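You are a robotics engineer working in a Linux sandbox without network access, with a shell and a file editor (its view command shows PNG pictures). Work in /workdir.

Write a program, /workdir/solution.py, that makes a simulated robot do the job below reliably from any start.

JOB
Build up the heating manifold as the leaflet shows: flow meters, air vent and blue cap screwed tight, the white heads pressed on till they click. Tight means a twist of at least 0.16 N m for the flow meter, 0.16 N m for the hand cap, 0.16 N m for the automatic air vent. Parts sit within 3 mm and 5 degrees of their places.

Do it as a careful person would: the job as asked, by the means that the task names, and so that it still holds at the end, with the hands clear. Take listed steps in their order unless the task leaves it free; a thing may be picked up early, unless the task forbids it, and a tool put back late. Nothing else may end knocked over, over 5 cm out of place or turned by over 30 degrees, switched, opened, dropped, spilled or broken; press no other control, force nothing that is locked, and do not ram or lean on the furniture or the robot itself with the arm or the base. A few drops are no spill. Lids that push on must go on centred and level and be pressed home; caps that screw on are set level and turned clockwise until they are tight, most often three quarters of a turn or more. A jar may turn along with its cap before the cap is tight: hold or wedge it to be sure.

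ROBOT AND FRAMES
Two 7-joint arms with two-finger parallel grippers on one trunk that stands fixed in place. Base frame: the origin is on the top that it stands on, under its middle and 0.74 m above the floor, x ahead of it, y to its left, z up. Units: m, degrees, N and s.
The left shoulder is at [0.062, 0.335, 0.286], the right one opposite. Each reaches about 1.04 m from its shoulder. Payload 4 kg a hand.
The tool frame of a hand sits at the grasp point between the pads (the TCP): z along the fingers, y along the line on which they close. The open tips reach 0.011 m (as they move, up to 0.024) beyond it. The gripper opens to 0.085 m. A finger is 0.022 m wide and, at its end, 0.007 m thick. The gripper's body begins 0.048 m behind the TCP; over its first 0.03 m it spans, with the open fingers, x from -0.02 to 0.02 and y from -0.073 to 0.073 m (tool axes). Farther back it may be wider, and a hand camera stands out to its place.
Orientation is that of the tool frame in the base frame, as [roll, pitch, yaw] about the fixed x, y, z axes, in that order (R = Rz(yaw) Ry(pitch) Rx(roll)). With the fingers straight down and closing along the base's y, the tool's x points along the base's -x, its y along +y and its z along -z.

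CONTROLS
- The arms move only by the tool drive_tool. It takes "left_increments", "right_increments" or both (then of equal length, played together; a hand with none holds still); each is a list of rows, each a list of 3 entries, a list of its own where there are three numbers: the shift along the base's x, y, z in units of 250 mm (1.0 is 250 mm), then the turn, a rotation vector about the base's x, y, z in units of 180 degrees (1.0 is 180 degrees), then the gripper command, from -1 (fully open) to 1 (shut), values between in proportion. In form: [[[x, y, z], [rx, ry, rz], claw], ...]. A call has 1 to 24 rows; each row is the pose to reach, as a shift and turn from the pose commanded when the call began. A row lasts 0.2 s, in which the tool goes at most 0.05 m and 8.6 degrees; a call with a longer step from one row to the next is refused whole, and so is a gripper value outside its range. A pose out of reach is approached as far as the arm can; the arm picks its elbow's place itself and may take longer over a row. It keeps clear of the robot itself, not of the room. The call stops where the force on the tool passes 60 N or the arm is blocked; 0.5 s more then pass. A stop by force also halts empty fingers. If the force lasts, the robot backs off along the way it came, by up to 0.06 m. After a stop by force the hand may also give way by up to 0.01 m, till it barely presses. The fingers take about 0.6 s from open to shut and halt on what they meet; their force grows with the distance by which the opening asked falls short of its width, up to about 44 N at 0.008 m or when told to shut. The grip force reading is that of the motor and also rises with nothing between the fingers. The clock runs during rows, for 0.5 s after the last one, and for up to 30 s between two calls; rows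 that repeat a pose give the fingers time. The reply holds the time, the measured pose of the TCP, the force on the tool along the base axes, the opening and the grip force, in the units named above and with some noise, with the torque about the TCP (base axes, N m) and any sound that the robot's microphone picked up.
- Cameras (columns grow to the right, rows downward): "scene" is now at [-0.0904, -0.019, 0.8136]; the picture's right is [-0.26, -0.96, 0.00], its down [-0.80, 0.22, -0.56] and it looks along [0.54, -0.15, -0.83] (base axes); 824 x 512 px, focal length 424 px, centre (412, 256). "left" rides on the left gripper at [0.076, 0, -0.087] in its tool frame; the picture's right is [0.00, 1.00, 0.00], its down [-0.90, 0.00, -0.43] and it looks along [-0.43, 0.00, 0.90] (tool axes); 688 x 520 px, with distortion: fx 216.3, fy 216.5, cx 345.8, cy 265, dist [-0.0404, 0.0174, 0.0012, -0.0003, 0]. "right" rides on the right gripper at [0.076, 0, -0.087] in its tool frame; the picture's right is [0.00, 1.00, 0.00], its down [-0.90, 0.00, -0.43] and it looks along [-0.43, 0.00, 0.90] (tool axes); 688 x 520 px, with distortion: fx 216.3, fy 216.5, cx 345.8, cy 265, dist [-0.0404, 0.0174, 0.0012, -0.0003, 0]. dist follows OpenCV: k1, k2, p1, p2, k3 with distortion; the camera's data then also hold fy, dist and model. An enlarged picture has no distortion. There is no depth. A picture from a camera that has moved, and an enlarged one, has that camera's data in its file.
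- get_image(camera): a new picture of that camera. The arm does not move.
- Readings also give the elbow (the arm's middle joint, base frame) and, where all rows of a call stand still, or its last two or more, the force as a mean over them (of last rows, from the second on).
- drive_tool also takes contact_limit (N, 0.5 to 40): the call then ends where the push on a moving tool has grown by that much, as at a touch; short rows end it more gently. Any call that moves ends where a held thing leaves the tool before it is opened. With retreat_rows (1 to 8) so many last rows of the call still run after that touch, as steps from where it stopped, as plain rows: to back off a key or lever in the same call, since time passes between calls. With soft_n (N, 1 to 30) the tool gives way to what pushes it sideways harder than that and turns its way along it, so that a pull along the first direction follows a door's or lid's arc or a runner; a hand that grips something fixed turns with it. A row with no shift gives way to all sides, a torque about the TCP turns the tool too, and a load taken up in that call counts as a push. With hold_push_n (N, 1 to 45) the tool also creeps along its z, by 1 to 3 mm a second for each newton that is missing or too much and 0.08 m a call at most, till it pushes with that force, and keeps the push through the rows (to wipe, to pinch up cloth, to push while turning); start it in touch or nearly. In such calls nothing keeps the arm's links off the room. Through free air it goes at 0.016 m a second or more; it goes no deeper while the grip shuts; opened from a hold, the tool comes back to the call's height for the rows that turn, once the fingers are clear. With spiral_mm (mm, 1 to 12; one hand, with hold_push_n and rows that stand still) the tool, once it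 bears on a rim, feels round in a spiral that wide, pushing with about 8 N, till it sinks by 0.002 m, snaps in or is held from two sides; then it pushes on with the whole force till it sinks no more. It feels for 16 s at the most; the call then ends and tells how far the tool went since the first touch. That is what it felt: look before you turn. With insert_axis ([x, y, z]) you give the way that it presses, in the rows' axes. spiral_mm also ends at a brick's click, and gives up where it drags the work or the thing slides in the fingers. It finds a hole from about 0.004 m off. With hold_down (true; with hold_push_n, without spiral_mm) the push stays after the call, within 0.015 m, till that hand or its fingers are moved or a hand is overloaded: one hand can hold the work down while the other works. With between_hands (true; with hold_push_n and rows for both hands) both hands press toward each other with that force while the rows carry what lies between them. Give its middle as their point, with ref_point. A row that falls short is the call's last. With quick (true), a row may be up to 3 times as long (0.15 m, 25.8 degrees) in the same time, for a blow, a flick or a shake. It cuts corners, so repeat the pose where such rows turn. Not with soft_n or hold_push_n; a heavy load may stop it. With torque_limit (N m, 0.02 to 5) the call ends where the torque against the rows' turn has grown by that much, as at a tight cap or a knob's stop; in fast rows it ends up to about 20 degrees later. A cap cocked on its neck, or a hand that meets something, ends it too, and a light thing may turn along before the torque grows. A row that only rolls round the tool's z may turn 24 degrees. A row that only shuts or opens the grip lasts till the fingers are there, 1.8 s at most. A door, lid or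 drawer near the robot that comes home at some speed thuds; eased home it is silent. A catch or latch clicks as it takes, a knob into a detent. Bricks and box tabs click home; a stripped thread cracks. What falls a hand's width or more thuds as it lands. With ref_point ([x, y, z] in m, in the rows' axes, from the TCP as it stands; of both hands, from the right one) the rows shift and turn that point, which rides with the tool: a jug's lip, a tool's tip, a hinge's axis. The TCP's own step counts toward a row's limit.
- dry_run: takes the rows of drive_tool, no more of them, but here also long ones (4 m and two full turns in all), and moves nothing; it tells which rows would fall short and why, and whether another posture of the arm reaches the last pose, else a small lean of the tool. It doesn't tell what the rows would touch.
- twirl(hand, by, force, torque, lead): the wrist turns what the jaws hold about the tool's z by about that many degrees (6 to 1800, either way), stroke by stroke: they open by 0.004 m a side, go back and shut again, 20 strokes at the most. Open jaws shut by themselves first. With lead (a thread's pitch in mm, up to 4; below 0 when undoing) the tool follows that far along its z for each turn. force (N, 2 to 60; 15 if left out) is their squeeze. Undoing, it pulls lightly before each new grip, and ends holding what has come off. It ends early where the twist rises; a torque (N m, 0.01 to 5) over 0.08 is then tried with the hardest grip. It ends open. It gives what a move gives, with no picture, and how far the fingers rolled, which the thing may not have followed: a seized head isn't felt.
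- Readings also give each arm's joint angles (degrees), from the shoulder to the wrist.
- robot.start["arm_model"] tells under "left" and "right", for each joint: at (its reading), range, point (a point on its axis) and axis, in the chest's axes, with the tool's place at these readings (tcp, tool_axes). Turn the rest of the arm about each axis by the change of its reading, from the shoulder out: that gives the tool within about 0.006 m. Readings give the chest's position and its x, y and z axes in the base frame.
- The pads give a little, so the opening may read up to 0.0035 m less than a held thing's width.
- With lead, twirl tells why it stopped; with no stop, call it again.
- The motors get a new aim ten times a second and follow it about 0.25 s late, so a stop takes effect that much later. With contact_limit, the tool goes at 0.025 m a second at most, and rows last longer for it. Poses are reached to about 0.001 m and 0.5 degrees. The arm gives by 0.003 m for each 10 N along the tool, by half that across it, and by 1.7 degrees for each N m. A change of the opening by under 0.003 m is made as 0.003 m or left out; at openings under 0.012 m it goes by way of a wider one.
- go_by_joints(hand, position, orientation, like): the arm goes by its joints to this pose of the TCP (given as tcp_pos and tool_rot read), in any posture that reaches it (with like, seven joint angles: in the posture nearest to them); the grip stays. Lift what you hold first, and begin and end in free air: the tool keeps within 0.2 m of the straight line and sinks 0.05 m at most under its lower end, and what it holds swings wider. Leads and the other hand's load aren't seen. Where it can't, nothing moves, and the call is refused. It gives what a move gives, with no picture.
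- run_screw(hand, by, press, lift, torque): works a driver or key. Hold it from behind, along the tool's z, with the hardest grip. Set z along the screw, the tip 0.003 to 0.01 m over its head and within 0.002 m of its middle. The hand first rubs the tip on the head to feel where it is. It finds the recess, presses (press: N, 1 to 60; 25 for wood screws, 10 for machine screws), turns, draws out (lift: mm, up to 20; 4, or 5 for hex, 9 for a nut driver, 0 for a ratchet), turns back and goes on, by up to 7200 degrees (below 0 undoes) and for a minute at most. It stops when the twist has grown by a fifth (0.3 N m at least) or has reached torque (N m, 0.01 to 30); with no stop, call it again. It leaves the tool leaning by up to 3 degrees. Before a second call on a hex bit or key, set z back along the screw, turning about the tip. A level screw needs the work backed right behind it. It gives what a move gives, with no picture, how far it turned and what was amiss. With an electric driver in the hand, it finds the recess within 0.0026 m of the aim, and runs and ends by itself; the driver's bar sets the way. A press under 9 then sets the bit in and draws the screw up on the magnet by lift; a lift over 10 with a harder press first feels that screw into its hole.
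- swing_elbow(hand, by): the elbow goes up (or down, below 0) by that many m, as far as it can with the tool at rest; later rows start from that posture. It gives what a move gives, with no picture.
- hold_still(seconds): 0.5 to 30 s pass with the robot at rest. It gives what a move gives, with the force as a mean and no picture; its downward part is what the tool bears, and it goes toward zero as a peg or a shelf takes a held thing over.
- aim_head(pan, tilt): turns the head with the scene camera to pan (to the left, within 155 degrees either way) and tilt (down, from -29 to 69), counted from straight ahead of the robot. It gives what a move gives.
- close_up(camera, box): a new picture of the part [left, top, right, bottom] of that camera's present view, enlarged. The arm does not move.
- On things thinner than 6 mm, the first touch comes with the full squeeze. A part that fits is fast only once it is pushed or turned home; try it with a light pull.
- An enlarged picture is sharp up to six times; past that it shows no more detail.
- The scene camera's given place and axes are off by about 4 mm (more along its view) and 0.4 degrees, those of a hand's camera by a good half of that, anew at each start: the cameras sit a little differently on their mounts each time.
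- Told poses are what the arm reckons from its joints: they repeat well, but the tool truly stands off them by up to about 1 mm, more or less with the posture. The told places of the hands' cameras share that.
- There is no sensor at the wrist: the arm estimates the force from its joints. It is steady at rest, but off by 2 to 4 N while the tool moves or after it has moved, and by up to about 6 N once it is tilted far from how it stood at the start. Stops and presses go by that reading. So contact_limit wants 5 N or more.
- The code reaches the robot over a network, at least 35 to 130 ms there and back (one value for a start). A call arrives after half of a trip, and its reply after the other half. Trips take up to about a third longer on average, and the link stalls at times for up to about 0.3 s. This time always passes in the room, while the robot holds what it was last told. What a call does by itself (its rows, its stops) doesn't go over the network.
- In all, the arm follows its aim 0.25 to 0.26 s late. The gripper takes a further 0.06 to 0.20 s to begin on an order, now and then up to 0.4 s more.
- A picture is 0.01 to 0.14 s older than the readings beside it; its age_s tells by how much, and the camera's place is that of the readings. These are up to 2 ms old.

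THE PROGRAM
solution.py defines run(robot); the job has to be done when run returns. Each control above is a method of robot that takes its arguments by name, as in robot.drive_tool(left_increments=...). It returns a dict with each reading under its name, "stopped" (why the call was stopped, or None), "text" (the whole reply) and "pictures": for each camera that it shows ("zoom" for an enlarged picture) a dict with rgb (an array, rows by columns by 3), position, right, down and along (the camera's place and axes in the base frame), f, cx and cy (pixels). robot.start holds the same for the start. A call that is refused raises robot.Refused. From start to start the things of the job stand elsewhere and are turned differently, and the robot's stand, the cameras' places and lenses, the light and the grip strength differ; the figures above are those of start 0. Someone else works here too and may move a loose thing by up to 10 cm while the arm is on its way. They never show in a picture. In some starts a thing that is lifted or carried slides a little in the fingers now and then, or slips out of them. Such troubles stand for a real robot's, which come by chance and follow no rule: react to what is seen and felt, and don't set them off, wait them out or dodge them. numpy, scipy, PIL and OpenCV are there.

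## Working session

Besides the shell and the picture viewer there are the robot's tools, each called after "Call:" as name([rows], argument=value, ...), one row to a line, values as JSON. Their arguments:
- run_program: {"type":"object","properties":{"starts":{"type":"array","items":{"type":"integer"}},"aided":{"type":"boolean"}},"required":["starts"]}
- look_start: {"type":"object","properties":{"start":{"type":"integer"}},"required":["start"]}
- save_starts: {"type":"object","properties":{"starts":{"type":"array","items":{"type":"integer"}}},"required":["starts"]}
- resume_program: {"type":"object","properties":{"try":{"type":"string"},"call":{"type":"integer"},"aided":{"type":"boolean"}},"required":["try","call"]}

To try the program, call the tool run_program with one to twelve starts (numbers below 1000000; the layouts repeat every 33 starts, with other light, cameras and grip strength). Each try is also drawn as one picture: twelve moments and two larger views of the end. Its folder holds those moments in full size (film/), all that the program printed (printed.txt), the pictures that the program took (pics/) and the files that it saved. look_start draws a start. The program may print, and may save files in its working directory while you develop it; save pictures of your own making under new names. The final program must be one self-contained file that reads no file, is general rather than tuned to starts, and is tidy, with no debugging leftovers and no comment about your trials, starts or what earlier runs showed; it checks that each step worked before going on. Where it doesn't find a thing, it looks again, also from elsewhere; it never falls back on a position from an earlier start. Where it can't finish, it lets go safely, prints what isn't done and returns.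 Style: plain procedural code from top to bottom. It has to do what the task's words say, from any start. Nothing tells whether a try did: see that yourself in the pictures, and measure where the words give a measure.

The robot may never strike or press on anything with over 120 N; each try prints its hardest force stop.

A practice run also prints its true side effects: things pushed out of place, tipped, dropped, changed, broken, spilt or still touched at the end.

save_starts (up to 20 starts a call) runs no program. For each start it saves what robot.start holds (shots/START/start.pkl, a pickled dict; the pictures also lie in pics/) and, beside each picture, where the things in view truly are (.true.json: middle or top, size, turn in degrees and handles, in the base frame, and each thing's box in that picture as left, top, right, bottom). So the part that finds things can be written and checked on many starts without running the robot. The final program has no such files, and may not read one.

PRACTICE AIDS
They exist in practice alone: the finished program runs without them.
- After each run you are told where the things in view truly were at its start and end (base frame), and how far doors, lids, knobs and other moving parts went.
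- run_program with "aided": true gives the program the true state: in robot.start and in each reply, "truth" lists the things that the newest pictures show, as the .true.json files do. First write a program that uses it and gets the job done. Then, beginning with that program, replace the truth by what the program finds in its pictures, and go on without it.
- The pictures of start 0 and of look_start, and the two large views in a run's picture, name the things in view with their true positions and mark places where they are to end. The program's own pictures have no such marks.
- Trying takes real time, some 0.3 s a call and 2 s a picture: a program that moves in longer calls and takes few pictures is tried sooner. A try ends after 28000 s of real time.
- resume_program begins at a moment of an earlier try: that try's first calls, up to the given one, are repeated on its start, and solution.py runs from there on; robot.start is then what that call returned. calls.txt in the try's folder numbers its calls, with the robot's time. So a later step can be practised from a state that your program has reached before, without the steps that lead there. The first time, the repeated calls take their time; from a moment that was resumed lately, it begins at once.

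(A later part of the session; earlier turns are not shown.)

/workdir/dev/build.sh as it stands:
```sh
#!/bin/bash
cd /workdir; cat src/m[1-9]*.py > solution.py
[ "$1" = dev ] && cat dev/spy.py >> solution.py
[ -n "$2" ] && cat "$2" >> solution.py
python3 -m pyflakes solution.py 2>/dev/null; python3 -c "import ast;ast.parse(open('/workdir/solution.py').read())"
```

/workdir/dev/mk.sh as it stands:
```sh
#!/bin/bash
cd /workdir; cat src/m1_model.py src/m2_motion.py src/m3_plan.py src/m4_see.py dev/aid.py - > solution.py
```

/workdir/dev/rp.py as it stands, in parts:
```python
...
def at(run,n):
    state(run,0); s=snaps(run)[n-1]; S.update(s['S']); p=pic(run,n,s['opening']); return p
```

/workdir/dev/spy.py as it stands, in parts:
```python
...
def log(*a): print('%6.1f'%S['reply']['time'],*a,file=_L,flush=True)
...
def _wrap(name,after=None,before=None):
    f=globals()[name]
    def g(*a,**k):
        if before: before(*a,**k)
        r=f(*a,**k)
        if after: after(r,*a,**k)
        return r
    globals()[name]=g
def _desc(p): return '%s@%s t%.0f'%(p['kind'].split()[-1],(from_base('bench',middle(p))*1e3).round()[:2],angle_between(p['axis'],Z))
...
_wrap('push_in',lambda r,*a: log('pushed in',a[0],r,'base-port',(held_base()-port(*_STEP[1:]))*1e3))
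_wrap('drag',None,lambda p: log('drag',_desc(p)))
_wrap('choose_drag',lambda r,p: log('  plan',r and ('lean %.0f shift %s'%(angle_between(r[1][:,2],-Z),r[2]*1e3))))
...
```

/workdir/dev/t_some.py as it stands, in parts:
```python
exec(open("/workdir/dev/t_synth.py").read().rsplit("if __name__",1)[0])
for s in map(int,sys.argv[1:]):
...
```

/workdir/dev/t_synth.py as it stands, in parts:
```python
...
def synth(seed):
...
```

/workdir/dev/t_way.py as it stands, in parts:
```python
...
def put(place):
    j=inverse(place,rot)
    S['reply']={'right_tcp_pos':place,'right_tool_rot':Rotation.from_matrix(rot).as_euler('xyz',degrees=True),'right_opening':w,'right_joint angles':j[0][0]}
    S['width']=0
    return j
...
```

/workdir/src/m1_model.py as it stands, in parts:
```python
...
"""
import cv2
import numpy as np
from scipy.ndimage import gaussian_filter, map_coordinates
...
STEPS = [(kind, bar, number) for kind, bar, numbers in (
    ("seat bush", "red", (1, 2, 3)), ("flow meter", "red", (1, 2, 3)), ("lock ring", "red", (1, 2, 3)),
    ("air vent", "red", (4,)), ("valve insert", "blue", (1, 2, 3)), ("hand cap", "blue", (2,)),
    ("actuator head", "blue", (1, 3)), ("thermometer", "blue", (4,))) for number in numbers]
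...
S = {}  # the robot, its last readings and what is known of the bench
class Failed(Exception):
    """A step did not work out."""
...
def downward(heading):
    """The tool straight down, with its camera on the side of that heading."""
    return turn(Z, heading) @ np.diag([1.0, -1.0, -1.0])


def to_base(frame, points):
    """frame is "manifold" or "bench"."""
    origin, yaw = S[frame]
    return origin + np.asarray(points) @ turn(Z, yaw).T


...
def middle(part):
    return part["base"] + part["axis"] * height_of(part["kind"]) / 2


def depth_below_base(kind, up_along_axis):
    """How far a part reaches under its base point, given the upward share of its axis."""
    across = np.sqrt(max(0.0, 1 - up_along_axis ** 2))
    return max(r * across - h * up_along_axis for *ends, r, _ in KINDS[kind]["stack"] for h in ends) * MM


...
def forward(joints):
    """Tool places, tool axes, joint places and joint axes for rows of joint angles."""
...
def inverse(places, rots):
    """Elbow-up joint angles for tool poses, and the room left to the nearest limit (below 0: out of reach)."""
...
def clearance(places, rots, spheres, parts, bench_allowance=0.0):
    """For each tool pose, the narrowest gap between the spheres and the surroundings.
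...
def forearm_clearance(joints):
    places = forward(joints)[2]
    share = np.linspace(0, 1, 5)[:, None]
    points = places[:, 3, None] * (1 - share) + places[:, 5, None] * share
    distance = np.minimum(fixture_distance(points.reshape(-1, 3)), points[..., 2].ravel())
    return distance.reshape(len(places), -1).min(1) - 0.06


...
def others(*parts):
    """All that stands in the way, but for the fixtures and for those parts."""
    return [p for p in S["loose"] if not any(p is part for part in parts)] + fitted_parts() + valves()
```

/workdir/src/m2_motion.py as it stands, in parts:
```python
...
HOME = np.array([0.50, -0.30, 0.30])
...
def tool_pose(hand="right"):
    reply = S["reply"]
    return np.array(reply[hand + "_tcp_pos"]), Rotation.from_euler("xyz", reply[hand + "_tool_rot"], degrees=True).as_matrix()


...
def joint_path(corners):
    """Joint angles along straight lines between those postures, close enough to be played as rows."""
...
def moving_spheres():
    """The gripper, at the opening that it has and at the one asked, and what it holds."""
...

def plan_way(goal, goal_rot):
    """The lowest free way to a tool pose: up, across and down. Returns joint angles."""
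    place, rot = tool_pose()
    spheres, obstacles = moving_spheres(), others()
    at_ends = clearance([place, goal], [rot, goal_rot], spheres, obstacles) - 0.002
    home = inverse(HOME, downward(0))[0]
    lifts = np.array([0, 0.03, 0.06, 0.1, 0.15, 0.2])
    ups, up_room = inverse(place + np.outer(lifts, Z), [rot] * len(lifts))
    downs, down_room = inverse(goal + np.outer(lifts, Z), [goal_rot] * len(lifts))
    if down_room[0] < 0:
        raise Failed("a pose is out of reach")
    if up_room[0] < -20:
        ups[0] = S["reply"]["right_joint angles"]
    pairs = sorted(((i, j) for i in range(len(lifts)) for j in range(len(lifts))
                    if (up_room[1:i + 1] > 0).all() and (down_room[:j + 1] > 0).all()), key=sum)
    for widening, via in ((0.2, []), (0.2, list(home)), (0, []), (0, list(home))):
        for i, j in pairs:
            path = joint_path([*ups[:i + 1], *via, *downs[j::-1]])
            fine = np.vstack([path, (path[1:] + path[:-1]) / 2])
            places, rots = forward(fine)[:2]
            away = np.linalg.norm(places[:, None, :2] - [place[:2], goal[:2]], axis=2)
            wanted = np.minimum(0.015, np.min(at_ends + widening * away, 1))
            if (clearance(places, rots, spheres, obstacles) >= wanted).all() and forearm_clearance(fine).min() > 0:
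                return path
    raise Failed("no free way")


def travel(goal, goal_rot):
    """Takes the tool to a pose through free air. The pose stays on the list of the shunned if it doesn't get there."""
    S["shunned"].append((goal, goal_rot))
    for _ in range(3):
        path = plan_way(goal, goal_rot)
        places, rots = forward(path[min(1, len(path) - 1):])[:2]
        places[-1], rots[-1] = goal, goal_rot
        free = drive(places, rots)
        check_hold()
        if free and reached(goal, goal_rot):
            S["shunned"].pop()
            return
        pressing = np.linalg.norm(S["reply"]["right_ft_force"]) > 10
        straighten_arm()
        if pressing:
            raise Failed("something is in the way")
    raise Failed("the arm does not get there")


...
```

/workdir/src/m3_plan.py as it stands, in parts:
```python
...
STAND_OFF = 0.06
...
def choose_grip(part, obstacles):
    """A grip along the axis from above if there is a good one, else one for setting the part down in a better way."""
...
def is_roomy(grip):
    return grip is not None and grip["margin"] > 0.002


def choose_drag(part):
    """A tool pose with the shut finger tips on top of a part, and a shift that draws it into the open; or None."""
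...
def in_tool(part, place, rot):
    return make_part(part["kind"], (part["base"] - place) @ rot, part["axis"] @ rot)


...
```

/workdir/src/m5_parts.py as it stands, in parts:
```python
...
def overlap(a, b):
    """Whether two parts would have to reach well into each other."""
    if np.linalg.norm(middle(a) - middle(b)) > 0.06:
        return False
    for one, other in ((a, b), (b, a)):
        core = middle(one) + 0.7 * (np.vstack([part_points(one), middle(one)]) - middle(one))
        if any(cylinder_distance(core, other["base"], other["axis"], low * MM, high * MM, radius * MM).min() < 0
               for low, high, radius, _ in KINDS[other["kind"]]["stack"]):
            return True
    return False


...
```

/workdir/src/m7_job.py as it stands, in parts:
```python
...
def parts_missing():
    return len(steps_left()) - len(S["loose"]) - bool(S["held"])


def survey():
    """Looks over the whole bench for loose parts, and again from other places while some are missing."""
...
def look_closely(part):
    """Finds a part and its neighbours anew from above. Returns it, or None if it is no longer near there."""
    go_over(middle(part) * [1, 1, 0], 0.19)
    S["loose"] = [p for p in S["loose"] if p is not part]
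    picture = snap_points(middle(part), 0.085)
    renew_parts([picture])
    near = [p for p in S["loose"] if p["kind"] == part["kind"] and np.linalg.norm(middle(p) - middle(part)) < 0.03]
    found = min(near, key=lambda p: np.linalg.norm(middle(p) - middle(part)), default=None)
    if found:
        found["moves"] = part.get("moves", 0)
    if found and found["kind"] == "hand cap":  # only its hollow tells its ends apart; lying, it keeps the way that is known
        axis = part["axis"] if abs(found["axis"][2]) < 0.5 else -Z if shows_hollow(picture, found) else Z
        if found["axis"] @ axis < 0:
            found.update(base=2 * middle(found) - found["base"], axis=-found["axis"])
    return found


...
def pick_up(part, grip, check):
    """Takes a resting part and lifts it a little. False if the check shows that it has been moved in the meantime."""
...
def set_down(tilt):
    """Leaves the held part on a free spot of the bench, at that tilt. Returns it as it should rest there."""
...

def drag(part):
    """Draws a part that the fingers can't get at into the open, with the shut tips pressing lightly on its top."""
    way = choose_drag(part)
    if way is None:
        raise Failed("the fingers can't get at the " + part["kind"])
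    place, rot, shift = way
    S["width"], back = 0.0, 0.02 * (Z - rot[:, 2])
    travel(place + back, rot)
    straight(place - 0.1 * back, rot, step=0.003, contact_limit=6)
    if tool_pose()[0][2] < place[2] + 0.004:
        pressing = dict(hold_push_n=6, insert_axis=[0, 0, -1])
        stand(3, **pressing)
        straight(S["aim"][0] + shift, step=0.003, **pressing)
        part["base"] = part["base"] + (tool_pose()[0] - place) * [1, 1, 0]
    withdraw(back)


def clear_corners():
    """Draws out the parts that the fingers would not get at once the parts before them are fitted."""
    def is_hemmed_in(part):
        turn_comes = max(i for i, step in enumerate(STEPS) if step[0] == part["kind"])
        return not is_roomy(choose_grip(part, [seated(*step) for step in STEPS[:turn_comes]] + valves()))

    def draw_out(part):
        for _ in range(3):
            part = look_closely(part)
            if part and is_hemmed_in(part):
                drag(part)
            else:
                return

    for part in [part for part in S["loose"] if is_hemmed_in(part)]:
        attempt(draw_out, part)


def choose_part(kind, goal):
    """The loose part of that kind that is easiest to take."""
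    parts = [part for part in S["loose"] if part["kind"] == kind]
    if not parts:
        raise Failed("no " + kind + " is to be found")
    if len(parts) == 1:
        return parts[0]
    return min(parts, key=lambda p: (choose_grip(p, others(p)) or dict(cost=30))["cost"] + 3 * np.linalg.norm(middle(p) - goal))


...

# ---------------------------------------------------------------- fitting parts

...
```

```bash
cd /workdir && cp -r src src_051 && python3 - <<'E'
p='src/m2_motion.py'; s=open(p).read()
a=s.index('def plan_way'); b=s.index('def travel')
s=s[:a]+'''def way_out(place, rot, direction):
    """Joint angles at a tool pose and at growing distances from it in that direction, as far as the arm can go."""
    joints, room = inverse(place + np.outer([0, 0.03, 0.06, 0.1, 0.15, 0.2], direction), [rot] * 6)
    if room[0] < -20:
        joints[0] = S["reply"]["right_joint angles"]
    return list(joints[:1 + np.cumprod(room[1:] > 0).sum()])


def plan_way(goal, goal_rot):
    """The lowest free way to a tool pose: up, across and down, else out and in along the tool. Returns joint angles."""
    if inverse(goal, goal_rot)[1][0] < 0:
        raise Failed("a pose is out of reach")
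    place, rot = tool_pose()
    spheres, obstacles = moving_spheres(), others()
    at_ends = clearance([place, goal], [rot, goal_rot], spheres, obstacles) - 0.002
    home = list(inverse(HOME, downward(0))[0])
    legs = [(way_out(place, rot, out), way_out(goal, goal_rot, back)) for out, back in ((Z, Z), (-rot[:, 2], -goal_rot[:, 2]))]
    for (most, widening), (ups, downs), via in product(((0.015, 0.2), (0.015, 0), (0.001, 0)), legs, ([], home)):
        for i, j in sorted(product(range(len(ups)), range(len(downs))), key=sum):
            path = joint_path(ups[:i + 1] + via + downs[j::-1])
            fine = np.vstack([path, (path[1:] + path[:-1]) / 2])
            places, rots = forward(fine)[:2]
            away = np.linalg.norm(places[:, None, :2] - [place[:2], goal[:2]], axis=2)
            wanted = np.minimum(most, np.min(at_ends + widening * away, 1))
            if (clearance(places, rots, spheres, obstacles) >= wanted).all() and forearm_clearance(fine).min() > 0:
                return path
    raise Failed("no free way")


'''+s[b:]
open(p,'w').write(s)
p='src/m1_model.py'; s=open(p).read()
s=s.replace('"""\nimport cv2','"""\nfrom itertools import product\n\nimport cv2',1)
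open(p,'w').write(s)
p='src/m7_job.py'; s=open(p).read()
old=s[s.index('def drag(part):'):s.index('    S["width"], back = 0.0')]
s=s.replace(old,'''def drag(part, place, rot, shift):
    """Draws a part that the fingers can't get at into the open, with the shut tips pressing lightly on its top."""
''')
old=s[s.index('    def draw_out(part):'):s.index('    for part in [part for part in S["loose"] if is_hemmed_in')]
s=s.replace(old,'''    def draw_out(part):
        for _ in range(3):
            part = look_closely(part)
            way = part and is_hemmed_in(part) and choose_drag(part)
            if not way:
                return
            drag(part, *way)

''')
old=s[s.index('def choose_part(kind'):s.index('# ---------------------------------------------------------------- fitting parts')]
s=s.replace(old,'''def grip_cost(part, *removed):
    return (choose_grip(part, others(part, *removed)) or dict(cost=30))["cost"]


def make_room(part):
    """Takes up a loose neighbour that keeps the fingers from a part, to be set down elsewhere."""
    near = [p for p in S["loose"] if p is not part and distance(p, part) < 0.09]
    for neighbour in sorted(near, key=lambda p: grip_cost(part, p) + 50 * distance(p, part)):
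        grip = choose_grip(neighbour, others(neighbour))
        if grip:
            pick_up(neighbour, dict(grip, set_down_tilt=grip["set_down_tilt"] or 0), check=False)
            return
    raise Failed("the fingers can't get at the " + part["kind"])


def choose_part(kind, goal):
    """The loose part of that kind that is easiest to take."""
    parts = [part for part in S["loose"] if part["kind"] == kind]
    if not parts:
        raise Failed("no " + kind + " is to be found")
    if len(parts) == 1:
        return parts[0]
    return min(parts, key=lambda p: grip_cost(p) + 3 * np.linalg.norm(middle(p) - goal))


def fetch(kind, goal):
    """Gets a part of that kind into the hand, held from above along its axis."""
    part, check, surveyed = None, True, False
    for _ in range(10):
        if S["held"] and S["held"]["set_down_tilt"] is not None:
            part = set_down(S["held"]["set_down_tilt"])
        if S["held"]:
            return
        part = look_closely(part if part and part["kind"] == kind else choose_part(kind, goal))
        if parts_missing() > 0 and not surveyed:
            survey()
            part, surveyed = None, True
        if part:
            grip = choose_grip(part, others(part))
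            way = None if is_roomy(grip) else choose_drag(part)
            if way:
                drag(part, *way)
            elif grip:
                check = pick_up(part, grip, check)
            else:
                make_room(part)
    raise Failed("the " + kind + " can't be taken upright")


''')
s=s.replace('''p["kind"] == part["kind"] and np.linalg.norm(middle(p) - middle(part)) < 0.03]
    found = min(near, key=lambda p: np.linalg.norm(middle(p) - middle(part)), default=None)''','''p["kind"] == part["kind"] and distance(p, part) < 0.03]
    found = min(near, key=lambda p: distance(p, part), default=None)''')
open(p,'w').write(s)
p='src/m1_model.py'; s=open(p).read()
s=s.replace('''def depth_below_base(''','''def spacing(a, b):
    """The distance between the middles of two parts."""
    return np.linalg.norm(middle(a) - middle(b))


def depth_below_base(''')
open(p,'w').write(s)
p='src/m7_job.py'; s=open(p).read()
s=s.replace('distance(p, part)','spacing(p, part)')
open(p,'w').write(s)
p='src/m5_parts.py'; s=open(p).read()
s=s.replace('if np.linalg.norm(middle(a) - middle(b)) > 0.06:','if spacing(a, b) > 0.06:')
open(p,'w').write(s)
p='dev/spy.py'; s=open(p).read()
s=s.replace("_wrap('drag',None,lambda p: log('drag',_desc(p)))","_wrap('drag',None,lambda p,*a: log('drag',_desc(p)))\n_wrap('make_room',None,lambda p: log('make room',_desc(p)))")
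open(p,'w').write(s)
E
python3 dev/t_way.py 051_start30 51 | grep -v " c \[" | tail -9; python3 dev/t_way.py 049_start24 77 | grep -v " c \[" | tail -9
cat > dev/t_room.py <<'E'
exec(open('/workdir/dev/rp.py').read())
at('051_start28',141)
part=[p for p in S['loose'] if p['kind']=='seat bush'][0]
t=time.time()
near = [p for p in S["loose"] if p is not part and spacing(p, part) < 0.09]
for p in near: 
    g=choose_grip(p,others(p)); print(p['kind'],round(spacing(p,part),3),grip_cost(part,p),g and (g['cost'],g['margin'],g['set_down_tilt']))
print(time.time()-t)
E
python3 dev/t_room.py
```

```text
above [4.   3.27 8.1  4.82]
(array([[ 26.82,  26.51,   0.  , 138.69, -40.23,  15.69, -65.9 ]]), array([6.31]))
[ 6.31  6.82  7.39  8.02 10.22 13.84 19.31 25.68] [ 6.29  7.04  5.34  4.06 13.48 33.59 58.72 83.85] [118.48 122.02 126.03 130.48 146.17 171.51 208.25 218.13]
17
18
(array([[ 24.55,  19.25,   0.  , 136.95, -26.03,  23.68, -78.65]]), array([8.05]))
[ 8.05  8.77  9.55 10.38 13.14 17.42 23.59 30.57] [ 11.09  15.04  19.87  26.16  41.24  61.35  86.48 111.61] [131.39 136.59 142.14 148.02 167.41 196.45 220.7  219.82]
15
16
above [ 4.17 15.17 16.   17.85]
(array([[ 58.29,  26.47,   0.  , 139.03,  54.31,   9.61, -11.86]]), array([4.61]))
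[ 4.61  6.24  7.04  7.66  9.85 13.47 18.95 25.33] [ 16.    16.    16.    20.36  35.44  55.54  80.67 105.81] [120.06 123.51 127.44 131.81 137.69 137.74 138.26 138.94]
21
20
(array([[ 60.07,  18.69,   0.  , 138.4 ,  29.85,  16.37,  11.45]]), array([6.6]))
[ 6.6   7.33  8.12  8.96 11.77 16.11 22.36 29.4 ] [ 27.74  31.8   36.82  41.85  56.93  77.03 102.16 127.3 ] [127.27 130.09 130.1  130.11 130.13 130.14 130.15 130.15]
18
18
lock ring 0.079 30 (np.float64(1.022333962408174), np.float64(0.011879566329050278), None)
actuator head 0.041 30 (np.float64(2.181102991839542), np.float64(0.008060421704889485), None)
flow meter 0.079 30 (np.float64(8.74139010274471), np.float64(0.009109788654687579), 101)
hand cap 0.064 30 (np.float64(2.436722193449385), np.float64(0.01018115997314453), None)
air vent 0.034 3.8145257948053706 (np.float64(8.200119275931284), np.float64(0.008505421053164952), 0)
4.222071170806885
```

```bash
cd /workdir && ls states | head -50 | tr '\n' ' '; cat dev/t_synth.py | head -40
```

```text
0.pkl 1.pkl 10.pkl 11.pkl 12.pkl 13.pkl 14.pkl 15.pkl 16.pkl 17.pkl 18.pkl 19.pkl 2.pkl 3.pkl 4.pkl 5.pkl 6.pkl 7.pkl 8.pkl 9.pkl # planner on random layouts: python3 dev/t_synth.py from to
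exec(open('/workdir/dev/t_plan.py').read().split("if __name__")[0])
RAD={'seat bush':8,'lock ring':13.5,'valve insert':8,'thermometer':20,'hand cap':16,'flow meter':26,'air vent':30,'actuator head':28}
XR={'seat bush':(-632,-25),'lock ring':(-620,-120),'valve insert':(-620,-25),'thermometer':(-280,-25),'hand cap':(-380,-25),'flow meter':(-610,-220),'air vent':(-330,-20),'actuator head':(-520,-15)}
def synth(seed):
    r=np.random.default_rng(seed); load(0)
    o=np.array([0.85,-0.39,0])+[(0,0),(0,0),(0,0),(0,0),(0,-.05),(.05,-.05),(-.05,-.05),(.05,-.1),(-.05,-.1),(-.05,0)][r.integers(10)]@np.eye(3)[:2]
    S['bench']=(o,0.0); m=np.array([-.332,.269,0]); yaw=0
    if r.random()<.25: m+=[r.uniform(-.02,.02),r.uniform(-.02,0),0]; yaw=r.uniform(-5,5)
    S['manifold']=(o+m,yaw); S['loose']=[]
    for kind,_,_ in STEPS:
        while True:
            b=np.array([r.uniform(*XR[kind]),r.uniform(10,346),0])*MM; P=to_base('bench',b); x,y,_=from_base('manifold',P)/MM
            if np.hypot(max(-120-x,x-135,0),max(abs(y)-78,0))<RAD[kind]+14 or b[1]/MM+RAD[kind]>362: continue
            if any(np.linalg.norm((middle(q)-P)[:2])/MM<RAD[kind]+RAD[q['kind']]+20 for q in S['loose']): continue
            p=resting(kind,P,KINDS[kind]['rests'][1] if RAD[kind]>25 else 0,r.uniform(0,360))
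            if fixture_distance(part_points(p)+[0,0,0.002]).min()>0.006: break
        S['loose'].append(p)
if __name__=='__main__':
    for seed in range(int(sys.argv[1]),int(sys.argv[2])):
        synth(seed); t0=time.time(); out=[o for o in plan_all() if not re.search(r':(U|LU|EU)$',o)]
        print(seed,'%.0fs'%(time.time()-t0),' | '.join(out),flush=True)
```

```bash
cd /workdir && cat dev/t_plan.py; cat > dev/t_ways.py <<'E'
exec(open('/workdir/dev/t_synth.py').read().split("if __name__=='__main__':\n    for seed")[0])
def put(place,rot,w):
    j=inverse(place,rot)
    S['reply']={'right_tcp_pos':place,'right_tool_rot':Rotation.from_matrix(rot).as_euler('xyz',degrees=True),'right_opening':w,'right_joint angles':j[0][0]}
for seed in range(int(sys.argv[1]),int(sys.argv[2])):
    synth(seed); t0=time.time(); out=[]; S['done']=[]
    for step in STEPS:
        part=[p for p in S['loose'] if p['kind']==step[0]][0]; S['held']=None
        g=choose_grip(part,others(part))
        if g:
            place,rot=g['place'],g['rot']; S['width']=g['width']+2*g['gap']
            put(HOME,downward(0),0.03)
            try: plan_way(place-STAND_OFF*rot[:,2],rot)
            except Failed as e: out.append('%s in: %s'%(step,e))
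            S['held']=dict(in_tool(part,place,rot),width=g['width']); S['width']=0
        S['loose']=[p for p in S['loose'] if p is not part]
        if g:
            put(place,rot,g['width'])
            above = clearance(place + np.outer([0.004, 0.015, 0.03, 0.05], Z), [rot] * 4, moving_spheres(), others())
            put(place+0.025*Z if above[1:].min() > min(above[0], 0.004) - 0.001 else place+0.003*Z-STAND_OFF*rot[:,2],rot,g['width'])
            try: plan_way(to_base('bench',[-0.3,0.1,0.12]),downward(0))
            except Failed as e: out.append('%s out: %s'%(step,e))
        S['done'].append(step)
    print(seed,'%.0fs'%(time.time()-t0),out,flush=True)
E
(timeout 500 python3 dev/t_ways.py 0 25 > /tmp/w1.txt 2>&1 &  timeout 500 python3 dev/t_ways.py 25 50 > /tmp/w2.txt 2>&1; wait); cat /tmp/w1.txt /tmp/w2.txt | grep -v "\[\]"; cat /tmp/w1.txt /tmp/w2.txt | wc -l
```

```text
# offline planner test over saved first surveys: python3 dev/t_plan.py layouts...
exec(open('/workdir/dev/rp.py').read())
def load(n):
    S.clear(); S.update(pickle.load(open(f'/workdir/states/{n}.pkl','rb'))); S['done']=[]; S['held']=None; S['whim']=0.0
def desc(p): return '%s@%s t%.0f h%.0f'%(p['kind'].split()[-1],(from_base('bench',middle(p))*1e3).round()[:2].astype(int),angle_between(p['axis'],Z),np.degrees(np.arctan2(p['axis'][1],p['axis'][0])))
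def plan_all():
    out=[]
    def hem(part):
        k=max(i for i, step in enumerate(STEPS) if step[0] == part["kind"])
        return not is_roomy(choose_grip(part, [seated(*step) for step in STEPS[:k]] + valves()))
    for p in S['loose']:
        for _ in range(3):
            if not hem(p): break
            w=choose_drag(p)
            out.append('early '+desc(p)+(' D[m%.0f lean%.0f %s]'%(clearance(w[0],w[1],hand_spheres(0),others(p))[0]*1e3,angle_between(w[1][:,2],-Z),(w[2][:2]*1e3).round().astype(int)) if w else ' none'))
            if not w: break
            p['base']=p['base']+w[2]
    for kind,bar,number in STEPS:
        goal=port(bar,number); parts=[p for p in S['loose'] if p['kind']==kind]
        if not parts: out.append('MISSING '+kind); S['done'].append((kind,bar,number)); continue
        p=min(parts,key=lambda p:(choose_grip(p,others(p)) or dict(cost=30))['cost']+3*np.linalg.norm(middle(p)-goal)) if len(parts)>1 else parts[0]
        txt=''; d=desc(p)
        for _ in range(5):
            g=choose_grip(p,others(p))
            if not g or g['margin']<0.002:
                w=choose_drag(p)
                if w:
                    m=clearance(w[0],w[1],hand_spheres(0),others(p))[0]
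                    txt+='D[m%.0f lean%.0f %s]'%(m*1e3,angle_between(w[1][:,2],-Z),(w[2][:2]*1e3).round().astype(int)); p['base']=p['base']+w[2]; continue
                if not g: txt+=' FAIL'; break
            if g['margin']<0.004: txt+='(m%.1f g%.0f)'%(g['margin']*1e3,g['gap']*1e3)
            if g['set_down_tilt'] is None: break
            S['loose']=[q for q in S['loose'] if q is not p]
            o=choose_set_down(dict(in_tool(p,g['place'],g['rot']),width=g['width']),g['set_down_tilt'],middle(p))
            if not o: txt+=' NOSET'; break
            txt+='U' if g['set_down_tilt']==0 else 'L' if g['width']==width_of(kind) else 'E'
            p=dict(o['part'],moves=p.get('moves',0)+1); S['loose'].append(p)
        if txt not in('','U') or txt=='U' and KINDS[kind]['rests'] and kind in('seat bush','lock ring','valve insert','hand cap'): out.append(d+':'+txt)
        S['loose']=[q for q in S['loose'] if q is not p]; S['done'].append((kind,bar,number))
    return out
if __name__=='__main__':
    for n in sys.argv[1:]:
        load(n); t0=time.time(); k=len(S['loose']); out=plan_all()
        print(n,k,'%.0fs'%(time.time()-t0),' | '.join(out),flush=True)
Traceback (most recent call last):
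  File "/workdir/dev/t_ways.py", line 9, in <module>
    g=choose_grip(part,others(part))
  File "<string>", line 144, in choose_grip
  File "<string>", line 113, in best_grip
  File "<string>", line 304, in clearance
KeyError: 'daring'
Traceback (most recent call last):
  File "/workdir/dev/t_ways.py", line 9, in <module>
    g=choose_grip(part,others(part))
  File "<string>", line 144, in choose_grip
  File "<string>", line 113, in best_grip
  File "<string>", line 304, in clearance
KeyError: 'daring'
14
```

```bash
cd /workdir && sed -i "s/S\['whim'\]=0.0$/S['whim']=0.0; S['daring']=0.0; S['shunned']=[]/" dev/t_plan.py && (timeout 400 python3 dev/t_ways.py 0 25 > /tmp/w1.txt 2>&1 &  timeout 400 python3 dev/t_ways.py 25 50 > /tmp/w2.txt 2>&1; wait); cat /tmp/w1.txt /tmp/w2.txt | grep -v "\[\]"; cat /tmp/w1.txt /tmp/w2.txt | wc -l
```

```text
20 23s ["('lock ring', 'red', 3) in: no free way", "('lock ring', 'red', 3) out: no free way"]
30 24s ["('flow meter', 'red', 1) in: no free way"]
39 16s ["('thermometer', 'blue', 4) in: no free way", "('thermometer', 'blue', 4) out: no free way"]
50
```

```bash
cd /workdir && dev/build.sh && python3 -m pyflakes solution.py 2>&1 | head; python3 -c "import ast,sys; ast.parse(open('solution.py').read())"; grep -n -i -E "truth|open\(|pickle|debug|start [0-9]|run [0-9]" solution.py; wc solution.py; awk 'length>140' solution.py | wc -l; cp solution.py /workdir/dev/solution_052.py; rm -rf src_052; cp -r src src_052
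```

```text
python3.13: No module named pyflakes
 1873 11707 90050 solution.py
2
```

Call:
run_program(starts=[127,128,129,130,131,111])

```text
start 127: the program ran to its end; ended at 1713 s after 694 calls; force stops 0; side effects: none; picture: runs/052_start127/film.png
truly, at the start (base frame, m): heating manifold middle [0.567, -0.22, 0.053], turned 0.0 degrees; seat bush middle [0.618, -0.364, 0.009], turned -130.0 degrees; lock ring middle [0.342, -0.251, 0.006], turned 71.0 degrees; valve insert middle [0.777, -0.44, 0.011], turned 88.0 degrees; seat bush middle [0.855, -0.26, 0.009], turned -153.0 degrees; lock ring middle [0.296, -0.36, 0.006], turned 5.0 degrees; valve insert middle [0.734, -0.412, 0.011], turned -39.0 degrees; seat bush middle [0.452, -0.387, 0.009], turned -100.0 degrees; lock ring middle [0.381, -0.422, 0.006], turned 10.0 degrees; valve insert middle [0.543, -0.352, 0.011], turned 2.0 degrees; dial thermometer middle [0.856, -0.431, 0.016], turned -83.0 degrees; flow meter middle [0.597, -0.41, 0.013], turned -174.0 degrees; flow meter middle [0.306, -0.475, 0.013], turned 18.0 degrees; flow meter middle [0.529, -0.401, 0.013], turned 4.0 degrees; actuator head middle [0.453, -0.445, 0.019], turned 91.0 degrees; actuator head middle [0.68, -0.351, 0.019], turned -92.0 degrees
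truly, at the end (base frame, m): heating manifold middle [0.568, -0.221, 0.053], turned 0.0 degrees; seat bush middle [0.504, -0.181, 0.098], turned -134.0 degrees; lock ring middle [0.562, -0.181, 0.123], turned 74.0 degrees; valve insert middle [0.62, -0.261, 0.073], turned 56.0 degrees; lock ring middle [0.62, -0.181, 0.123], turned -2.0 degrees; valve insert middle [0.561, -0.261, 0.073], turned -31.0 degrees; seat bush middle [0.562, -0.181, 0.098], turned -96.0 degrees; lock ring middle [0.504, -0.182, 0.123], turned 18.0 degrees; valve insert middle [0.503, -0.261, 0.073], turned 6.0 degrees; dial thermometer middle [0.678, -0.261, 0.078], turned 8.0 degrees; flow meter middle [0.562, -0.181, 0.126], turned -75.0 degrees; flow meter middle [0.62, -0.181, 0.126], turned -103.0 degrees; flow meter middle [0.504, -0.181, 0.126], turned -62.0 degrees; actuator head middle [0.504, -0.261, 0.097], turned -95.0 degrees; actuator head middle [0.62, -0.261, 0.097], turned -86.0 degrees; hand cap middle [0.562, -0.261, 0.087], turned -76.0 degrees

start 128: the program ran to its end; ended at 1655 s after 678 calls; force stops 0; side effects: none; picture: runs/052_start128/film.png
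truly, at the start (base frame, m): heating manifold middle [0.524, -0.12, 0.053], turned 0.0 degrees; seat bush middle [0.34, -0.064, 0.009], turned -26.0 degrees; lock ring middle [0.328, -0.127, 0.006], turned 89.0 degrees; valve insert middle [0.415, -0.348, 0.011], turned 52.0 degrees; seat bush middle [0.243, -0.135, 0.009], turned -148.0 degrees; lock ring middle [0.283, -0.267, 0.006], turned -66.0 degrees; valve insert middle [0.407, -0.251, 0.011], turned 139.0 degrees; seat bush middle [0.443, -0.293, 0.009], turned 131.0 degrees; lock ring middle [0.282, -0.352, 0.006], turned -81.0 degrees; valve insert middle [0.464, -0.243, 0.011], turned -47.0 degrees; dial thermometer middle [0.578, -0.315, 0.016], turned -11.0 degrees; flow meter middle [0.363, -0.299, 0.013], turned -86.0 degrees; flow meter middle [0.556, -0.251, 0.013], turned -7.0 degrees; flow meter middle [0.715, -0.118, 0.013], turned 81.0 degrees; actuator head middle [0.507, -0.341, 0.019], turned -124.0 degrees; actuator head middle [0.658, -0.249, 0.019], turned 149.0 degrees
truly, at the end (base frame, m): heating manifold middle [0.524, -0.12, 0.053], turned 0.0 degrees; seat bush middle [0.577, -0.08, 0.098], turned -18.0 degrees; lock ring middle [0.46, -0.08, 0.123], turned 87.0 degrees; valve insert middle [0.575, -0.16, 0.073], turned 58.0 degrees; seat bush middle [0.518, -0.08, 0.098], turned -150.0 degrees; lock ring middle [0.518, -0.08, 0.123], turned 16.0 degrees; valve insert middle [0.518, -0.159, 0.073], turned 158.0 degrees; seat bush middle [0.46, -0.08, 0.098], turned 135.0 degrees; lock ring middle [0.577, -0.08, 0.123], turned -11.0 degrees; valve insert middle [0.46, -0.16, 0.073], turned -46.0 degrees; dial thermometer middle [0.634, -0.159, 0.078], turned 147.0 degrees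; flow meter middle [0.518, -0.08, 0.126], turned -85.0 degrees; flow meter middle [0.46, -0.08, 0.126], turned -65.0 degrees; flow meter middle [0.576, -0.08, 0.126], turned -91.0 degrees; actuator head middle [0.46, -0.16, 0.097], turned -77.0 degrees; actuator head middle [0.576, -0.16, 0.097], turned -108.0 degrees

start 129: the program ran to its end; ended at 1678 s after 670 calls; force stops 0; side effects: none; picture: runs/052_start129/film.png
truly, at the start (base frame, m): heating manifold middle [0.474, -0.22, 0.053], turned 0.0 degrees; seat bush middle [0.404, -0.346, 0.009], turned 36.0 degrees; lock ring middle [0.41, -0.448, 0.006], turned 102.0 degrees; valve insert middle [0.637, -0.258, 0.011], turned 82.0 degrees; seat bush middle [0.301, -0.448, 0.009], turned -152.0 degrees; lock ring middle [0.199, -0.357, 0.006], turned 90.0 degrees; valve insert middle [0.648, -0.37, 0.011], turned 12.0 degrees; seat bush middle [0.286, -0.153, 0.009], turned 66.0 degrees; lock ring middle [0.194, -0.283, 0.006], turned -15.0 degrees; valve insert middle [0.679, -0.248, 0.011], turned -116.0 degrees; dial thermometer middle [0.661, -0.192, 0.016], turned 90.0 degrees; flow meter middle [0.516, -0.345, 0.013], turned -93.0 degrees; flow meter middle [0.46, -0.383, 0.013], turned -104.0 degrees; flow meter middle [0.226, -0.218, 0.013], turned -156.0 degrees; actuator head middle [0.583, -0.407, 0.019], turned -103.0 degrees; actuator head middle [0.285, -0.394, 0.019], turned 18.0 degrees
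truly, at the end (base frame, m): heating manifold middle [0.474, -0.221, 0.053], turned 0.0 degrees; seat bush middle [0.41, -0.181, 0.098], turned 41.0 degrees; lock ring middle [0.41, -0.182, 0.123], turned 110.0 degrees; valve insert middle [0.409, -0.261, 0.073], turned 77.0 degrees; seat bush middle [0.468, -0.181, 0.098], turned -154.0 degrees; lock ring middle [0.526, -0.182, 0.123], turned 28.0 degrees; valve insert middle [0.468, -0.261, 0.073], turned 13.0 degrees; seat bush middle [0.526, -0.181, 0.098], turned 151.0 degrees; lock ring middle [0.467, -0.182, 0.123], turned -27.0 degrees; valve insert middle [0.525, -0.261, 0.073], turned -114.0 degrees; dial thermometer middle [0.584, -0.262, 0.078], turned -176.0 degrees; flow meter middle [0.468, -0.181, 0.126], turned -85.0 degrees; flow meter middle [0.41, -0.181, 0.126], turned -65.0 degrees; flow meter middle [0.526, -0.181, 0.126], turned -53.0 degrees; actuator head middle [0.41, -0.261, 0.097], turned -133.0 degrees; actuator head middle [0.527, -0.261, 0.098], turned -86.0 degrees
lock ring on red port 3: the fingers missed the lock ring

start 130: the program ran to its end; ended at 1630 s after 653 calls; force stops 0; side effects: none; picture: runs/052_start130/film.png
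truly, at the start (base frame, m): heating manifold middle [0.524, -0.12, 0.053], turned 0.0 degrees; seat bush middle [0.296, -0.123, 0.009], turned -167.0 degrees; lock ring middle [0.244, -0.142, 0.006], turned 144.0 degrees; valve insert middle [0.596, -0.291, 0.011], turned 172.0 degrees; seat bush middle [0.525, -0.359, 0.009], turned 12.0 degrees; lock ring middle [0.376, -0.311, 0.006], turned -56.0 degrees; valve insert middle [0.465, -0.331, 0.011], turned -57.0 degrees; seat bush middle [0.617, -0.256, 0.009], turned 179.0 degrees; lock ring middle [0.255, -0.295, 0.006], turned 144.0 degrees; valve insert middle [0.322, -0.328, 0.011], turned 128.0 degrees; dial thermometer middle [0.79, -0.147, 0.016], turned -71.0 degrees; flow meter middle [0.269, -0.229, 0.013], turned -115.0 degrees; flow meter middle [0.353, -0.224, 0.013], turned -10.0 degrees; flow meter middle [0.699, -0.131, 0.013], turned -46.0 degrees; actuator head middle [0.532, -0.269, 0.019], turned 180.0 degrees; actuator head middle [0.693, -0.239, 0.019], turned 16.0 degrees
truly, at the end (base frame, m): heating manifold middle [0.524, -0.12, 0.053], turned 0.0 degrees; seat bush middle [0.577, -0.079, 0.098], turned -169.0 degrees; lock ring middle [0.518, -0.079, 0.123], turned 142.0 degrees; valve insert middle [0.46, -0.159, 0.073], turned 178.0 degrees; seat bush middle [0.519, -0.079, 0.098], turned 17.0 degrees; lock ring middle [0.461, -0.079, 0.123], turned -52.0 degrees; valve insert middle [0.519, -0.159, 0.073], turned -53.0 degrees; seat bush middle [0.461, -0.079, 0.098], turned -177.0 degrees; lock ring middle [0.576, -0.08, 0.123], turned -120.0 degrees; valve insert middle [0.577, -0.159, 0.073], turned 131.0 degrees; dial thermometer middle [0.635, -0.159, 0.078], turned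 -95.0 degrees; flow meter middle [0.518, -0.08, 0.126], turned -72.0 degrees; flow meter middle [0.46, -0.079, 0.126], turned -75.0 degrees; flow meter middle [0.576, -0.08, 0.126], turned -70.0 degrees; actuator head middle [0.46, -0.159, 0.097], turned -76.0 degrees; actuator head middle [0.577, -0.159, 0.097], turned -84.0 degrees

start 131: the program ran to its end; ended at 1575 s after 632 calls; force stops 0; side effects: none; picture: runs/052_start131/film.png
truly, at the start (base frame, m): heating manifold middle [0.5, -0.128, 0.053], turned 0.0 degrees; seat bush middle [0.601, -0.255, 0.009], turned 2.0 degrees; lock ring middle [0.261, -0.321, 0.006], turned -27.0 degrees; valve insert middle [0.503, -0.327, 0.011], turned 92.0 degrees; seat bush middle [0.393, -0.352, 0.009], turned 123.0 degrees; lock ring middle [0.348, -0.295, 0.006], turned -102.0 degrees; valve insert middle [0.679, -0.351, 0.011], turned -3.0 degrees; seat bush middle [0.502, -0.282, 0.009], turned -106.0 degrees; lock ring middle [0.557, -0.267, 0.006], turned 61.0 degrees; valve insert middle [0.352, -0.349, 0.011], turned -101.0 degrees; dial thermometer middle [0.817, -0.165, 0.016], turned 63.0 degrees; flow meter middle [0.287, -0.253, 0.013], turned -26.0 degrees; flow meter middle [0.292, -0.144, 0.013], turned -66.0 degrees; flow meter middle [0.422, -0.287, 0.013], turned -89.0 degrees; actuator head middle [0.759, -0.316, 0.019], turned 46.0 degrees; actuator head middle [0.715, -0.174, 0.019], turned -69.0 degrees
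truly, at the end (base frame, m): heating manifold middle [0.5, -0.127, 0.053], turned 0.0 degrees; seat bush middle [0.494, -0.087, 0.098], turned 5.0 degrees; lock ring middle [0.552, -0.087, 0.123], turned -27.0 degrees; valve insert middle [0.436, -0.168, 0.073], turned 92.0 degrees; seat bush middle [0.553, -0.087, 0.098], turned 128.0 degrees; lock ring middle [0.494, -0.087, 0.123], turned -99.0 degrees; valve insert middle [0.494, -0.168, 0.073], turned 11.0 degrees; seat bush middle [0.436, -0.087, 0.098], turned -106.0 degrees; lock ring middle [0.436, -0.087, 0.123], turned 66.0 degrees; valve insert middle [0.553, -0.167, 0.073], turned -100.0 degrees; dial thermometer middle [0.611, -0.166, 0.078], turned -25.0 degrees; flow meter middle [0.552, -0.087, 0.126], turned -59.0 degrees; flow meter middle [0.494, -0.087, 0.126], turned -42.0 degrees; flow meter middle [0.436, -0.088, 0.126], turned -44.0 degrees; actuator head middle [0.436, -0.168, 0.097], turned -92.0 degrees; actuator head middle [0.552, -0.167, 0.097], turned -86.0 degrees

start 111: the program ran to its end; ended at 2210 s after 871 calls; force stops 0; side effects: none; picture: runs/052_start111/film.png
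truly, at the start (base frame, m): heating manifold middle [0.524, -0.12, 0.053], turned 0.0 degrees; seat bush middle [0.34, -0.189, 0.009], turned -68.0 degrees; lock ring middle [0.348, -0.306, 0.006], turned -135.0 degrees; valve insert middle [0.522, -0.237, 0.011], turned 33.0 degrees; seat bush middle [0.319, -0.373, 0.009], turned 60.0 degrees; lock ring middle [0.646, -0.309, 0.006], turned -180.0 degrees; valve insert middle [0.701, -0.093, 0.011], turned -176.0 degrees; seat bush middle [0.268, -0.241, 0.009], turned 12.0 degrees; lock ring middle [0.282, -0.316, 0.006], turned -11.0 degrees; valve insert middle [0.457, -0.337, 0.011], turned -40.0 degrees; dial thermometer middle [0.799, -0.201, 0.016], turned -80.0 degrees; flow meter middle [0.534, -0.321, 0.013], turned -101.0 degrees; flow meter middle [0.338, -0.085, 0.013], turned -2.0 degrees; flow meter middle [0.276, -0.15, 0.013], turned 91.0 degrees; actuator head middle [0.434, -0.265, 0.019], turned 174.0 degrees; actuator head middle [0.662, -0.373, 0.019], turned 52.0 degrees
truly, at the end (base frame, m): heating manifold middle [0.524, -0.119, 0.053], turned 0.0 degrees; seat bush middle [0.46, -0.079, 0.098], turned -69.0 degrees; lock ring middle [0.518, -0.079, 0.123], turned -132.0 degrees; valve insert middle [0.46, -0.159, 0.073], turned 35.0 degrees; seat bush middle [0.576, -0.079, 0.098], turned 59.0 degrees; lock ring middle [0.46, -0.079, 0.123], turned -172.0 degrees; seat bush middle [0.518, -0.079, 0.098], turned -5.0 degrees; lock ring middle [0.575, -0.079, 0.123], turned -32.0 degrees; valve insert middle [0.518, -0.159, 0.073], turned -28.0 degrees; dial thermometer middle [0.634, -0.158, 0.078], turned -140.0 degrees; flow meter middle [0.46, -0.079, 0.126], turned -64.0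 degrees; flow meter middle [0.576, -0.079, 0.126], turned -73.0 degrees; flow meter middle [0.518, -0.079, 0.126], turned -55.0 degrees; actuator head middle [0.46, -0.159, 0.097], turned -56.0 degrees; actuator head middle [0.576, -0.159, 0.097], turned 106.0 degrees; hand cap middle [0.518, -0.159, 0.087], turned -115.0 degrees
seat bush on red port 3: no seat bush is to be found
actuator head on blue port 3: the actuator head slipped out
actuator head on blue port 3: the actuator head slipped out
```

```bash
cd /workdir; ls runs/052_start127 runs/052_start127/film
```

```text
runs/052_start127:
calls.txt
film
film.png
pics
printed.txt
solution.py

runs/052_start127/film:
00_0s.png
01_47s.png
02_112s.png
03_146s.png
04_205s.png
05_290s.png
06_465s.png
07_774s.png
08_1101s.png
09_1289s.png
10_1523s.png
11_1713s.png
```

View /workdir/runs/052_start111/film.png

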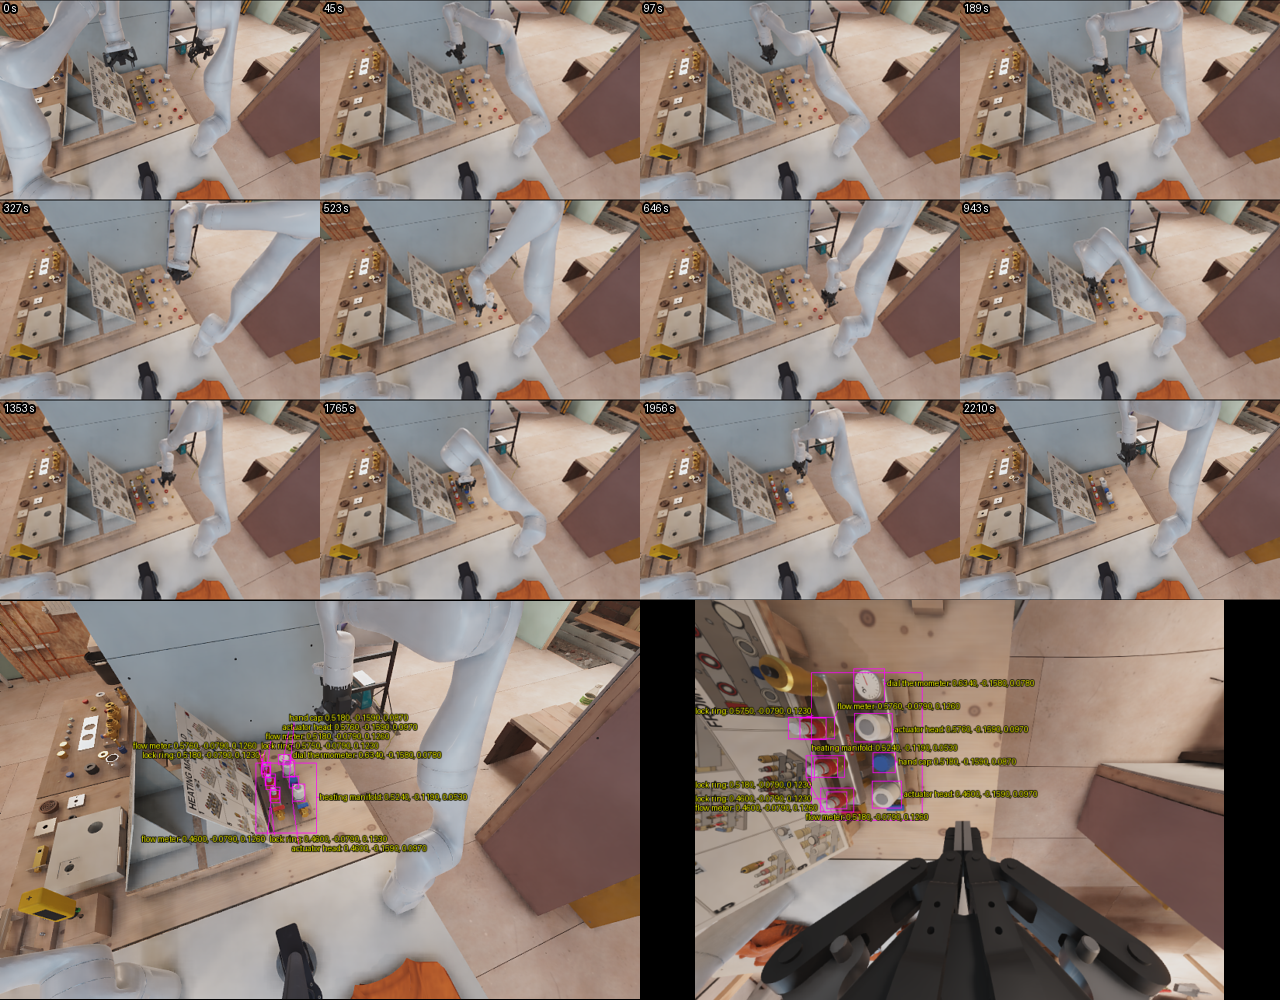

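```bash
cd /workdir && head -5 runs/052_start129/calls.txt | cut -c1-300; grep -c . runs/052_start129/calls.txt; grep -n -i -E "snap|heard|twirl" runs/052_start129/calls.txt | cut -c1-260 | head -30; tail -62 runs/052_start129/calls.txt | cut -c1-150 | head -40
```

```text
1 1.2 s drive_tool
2 6.5 s drive_tool
3 8.1 s drive_tool
4 16.0 s go_by_joints
5 18.8 s drive_tool
670
148:148 348.9 s twirl
149:149 374.7 s twirl
150:150 386.4 s twirl
188:188 512.6 s twirl
189:189 538.8 s twirl
190:190 550.3 s twirl
241:241 734.2 s twirl
242:242 745.7 s twirl
398:398 1101.3 s twirl
399:399 1128.2 s twirl
400:400 1140.0 s twirl
493:493 1344.2 s twirl
494:494 1370.9 s twirl
495:495 1382.7 s twirl
609 1584.3 s drive_tool
610 1587.0 s drive_tool
611 1589.1 s drive_tool
612 1590.1 s drive_tool
613 1590.9 s drive_tool
614 1592.5 s drive_tool
615 1592.6 s close_up
616 1596.1 s drive_tool
617 1596.2 s close_up
618 1602.0 s drive_tool
619 1602.1 s close_up
620 1605.3 s drive_tool
621 1606.7 s drive_tool
622 1607.9 s drive_tool
623 1609.5 s drive_tool
624 1609.6 s close_up
625 1613.3 s drive_tool
626 1613.3 s close_up
627 1614.9 s drive_tool
628 1618.2 s drive_tool
629 1620.4 s drive_tool
630 1621.2 s drive_tool
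631 1622.5 s drive_tool
632 1623.7 s drive_tool
633 1625.1 s drive_tool
634 1626.1 s drive_tool
635 1628.9 s drive_tool
636 1631.0 s drive_tool
637 1632.0 s drive_tool
638 1632.8 s drive_tool
639 1634.5 s drive_tool
640 1634.5 s close_up
641 1636.8 s drive_tool
642 1636.8 s close_up
643 1637.8 s drive_tool
644 1638.8 s drive_tool
645 1639.8 s drive_tool
646 1642.7 s drive_tool
647 1643.6 s drive_tool
648 1644.4 s drive_tool
```

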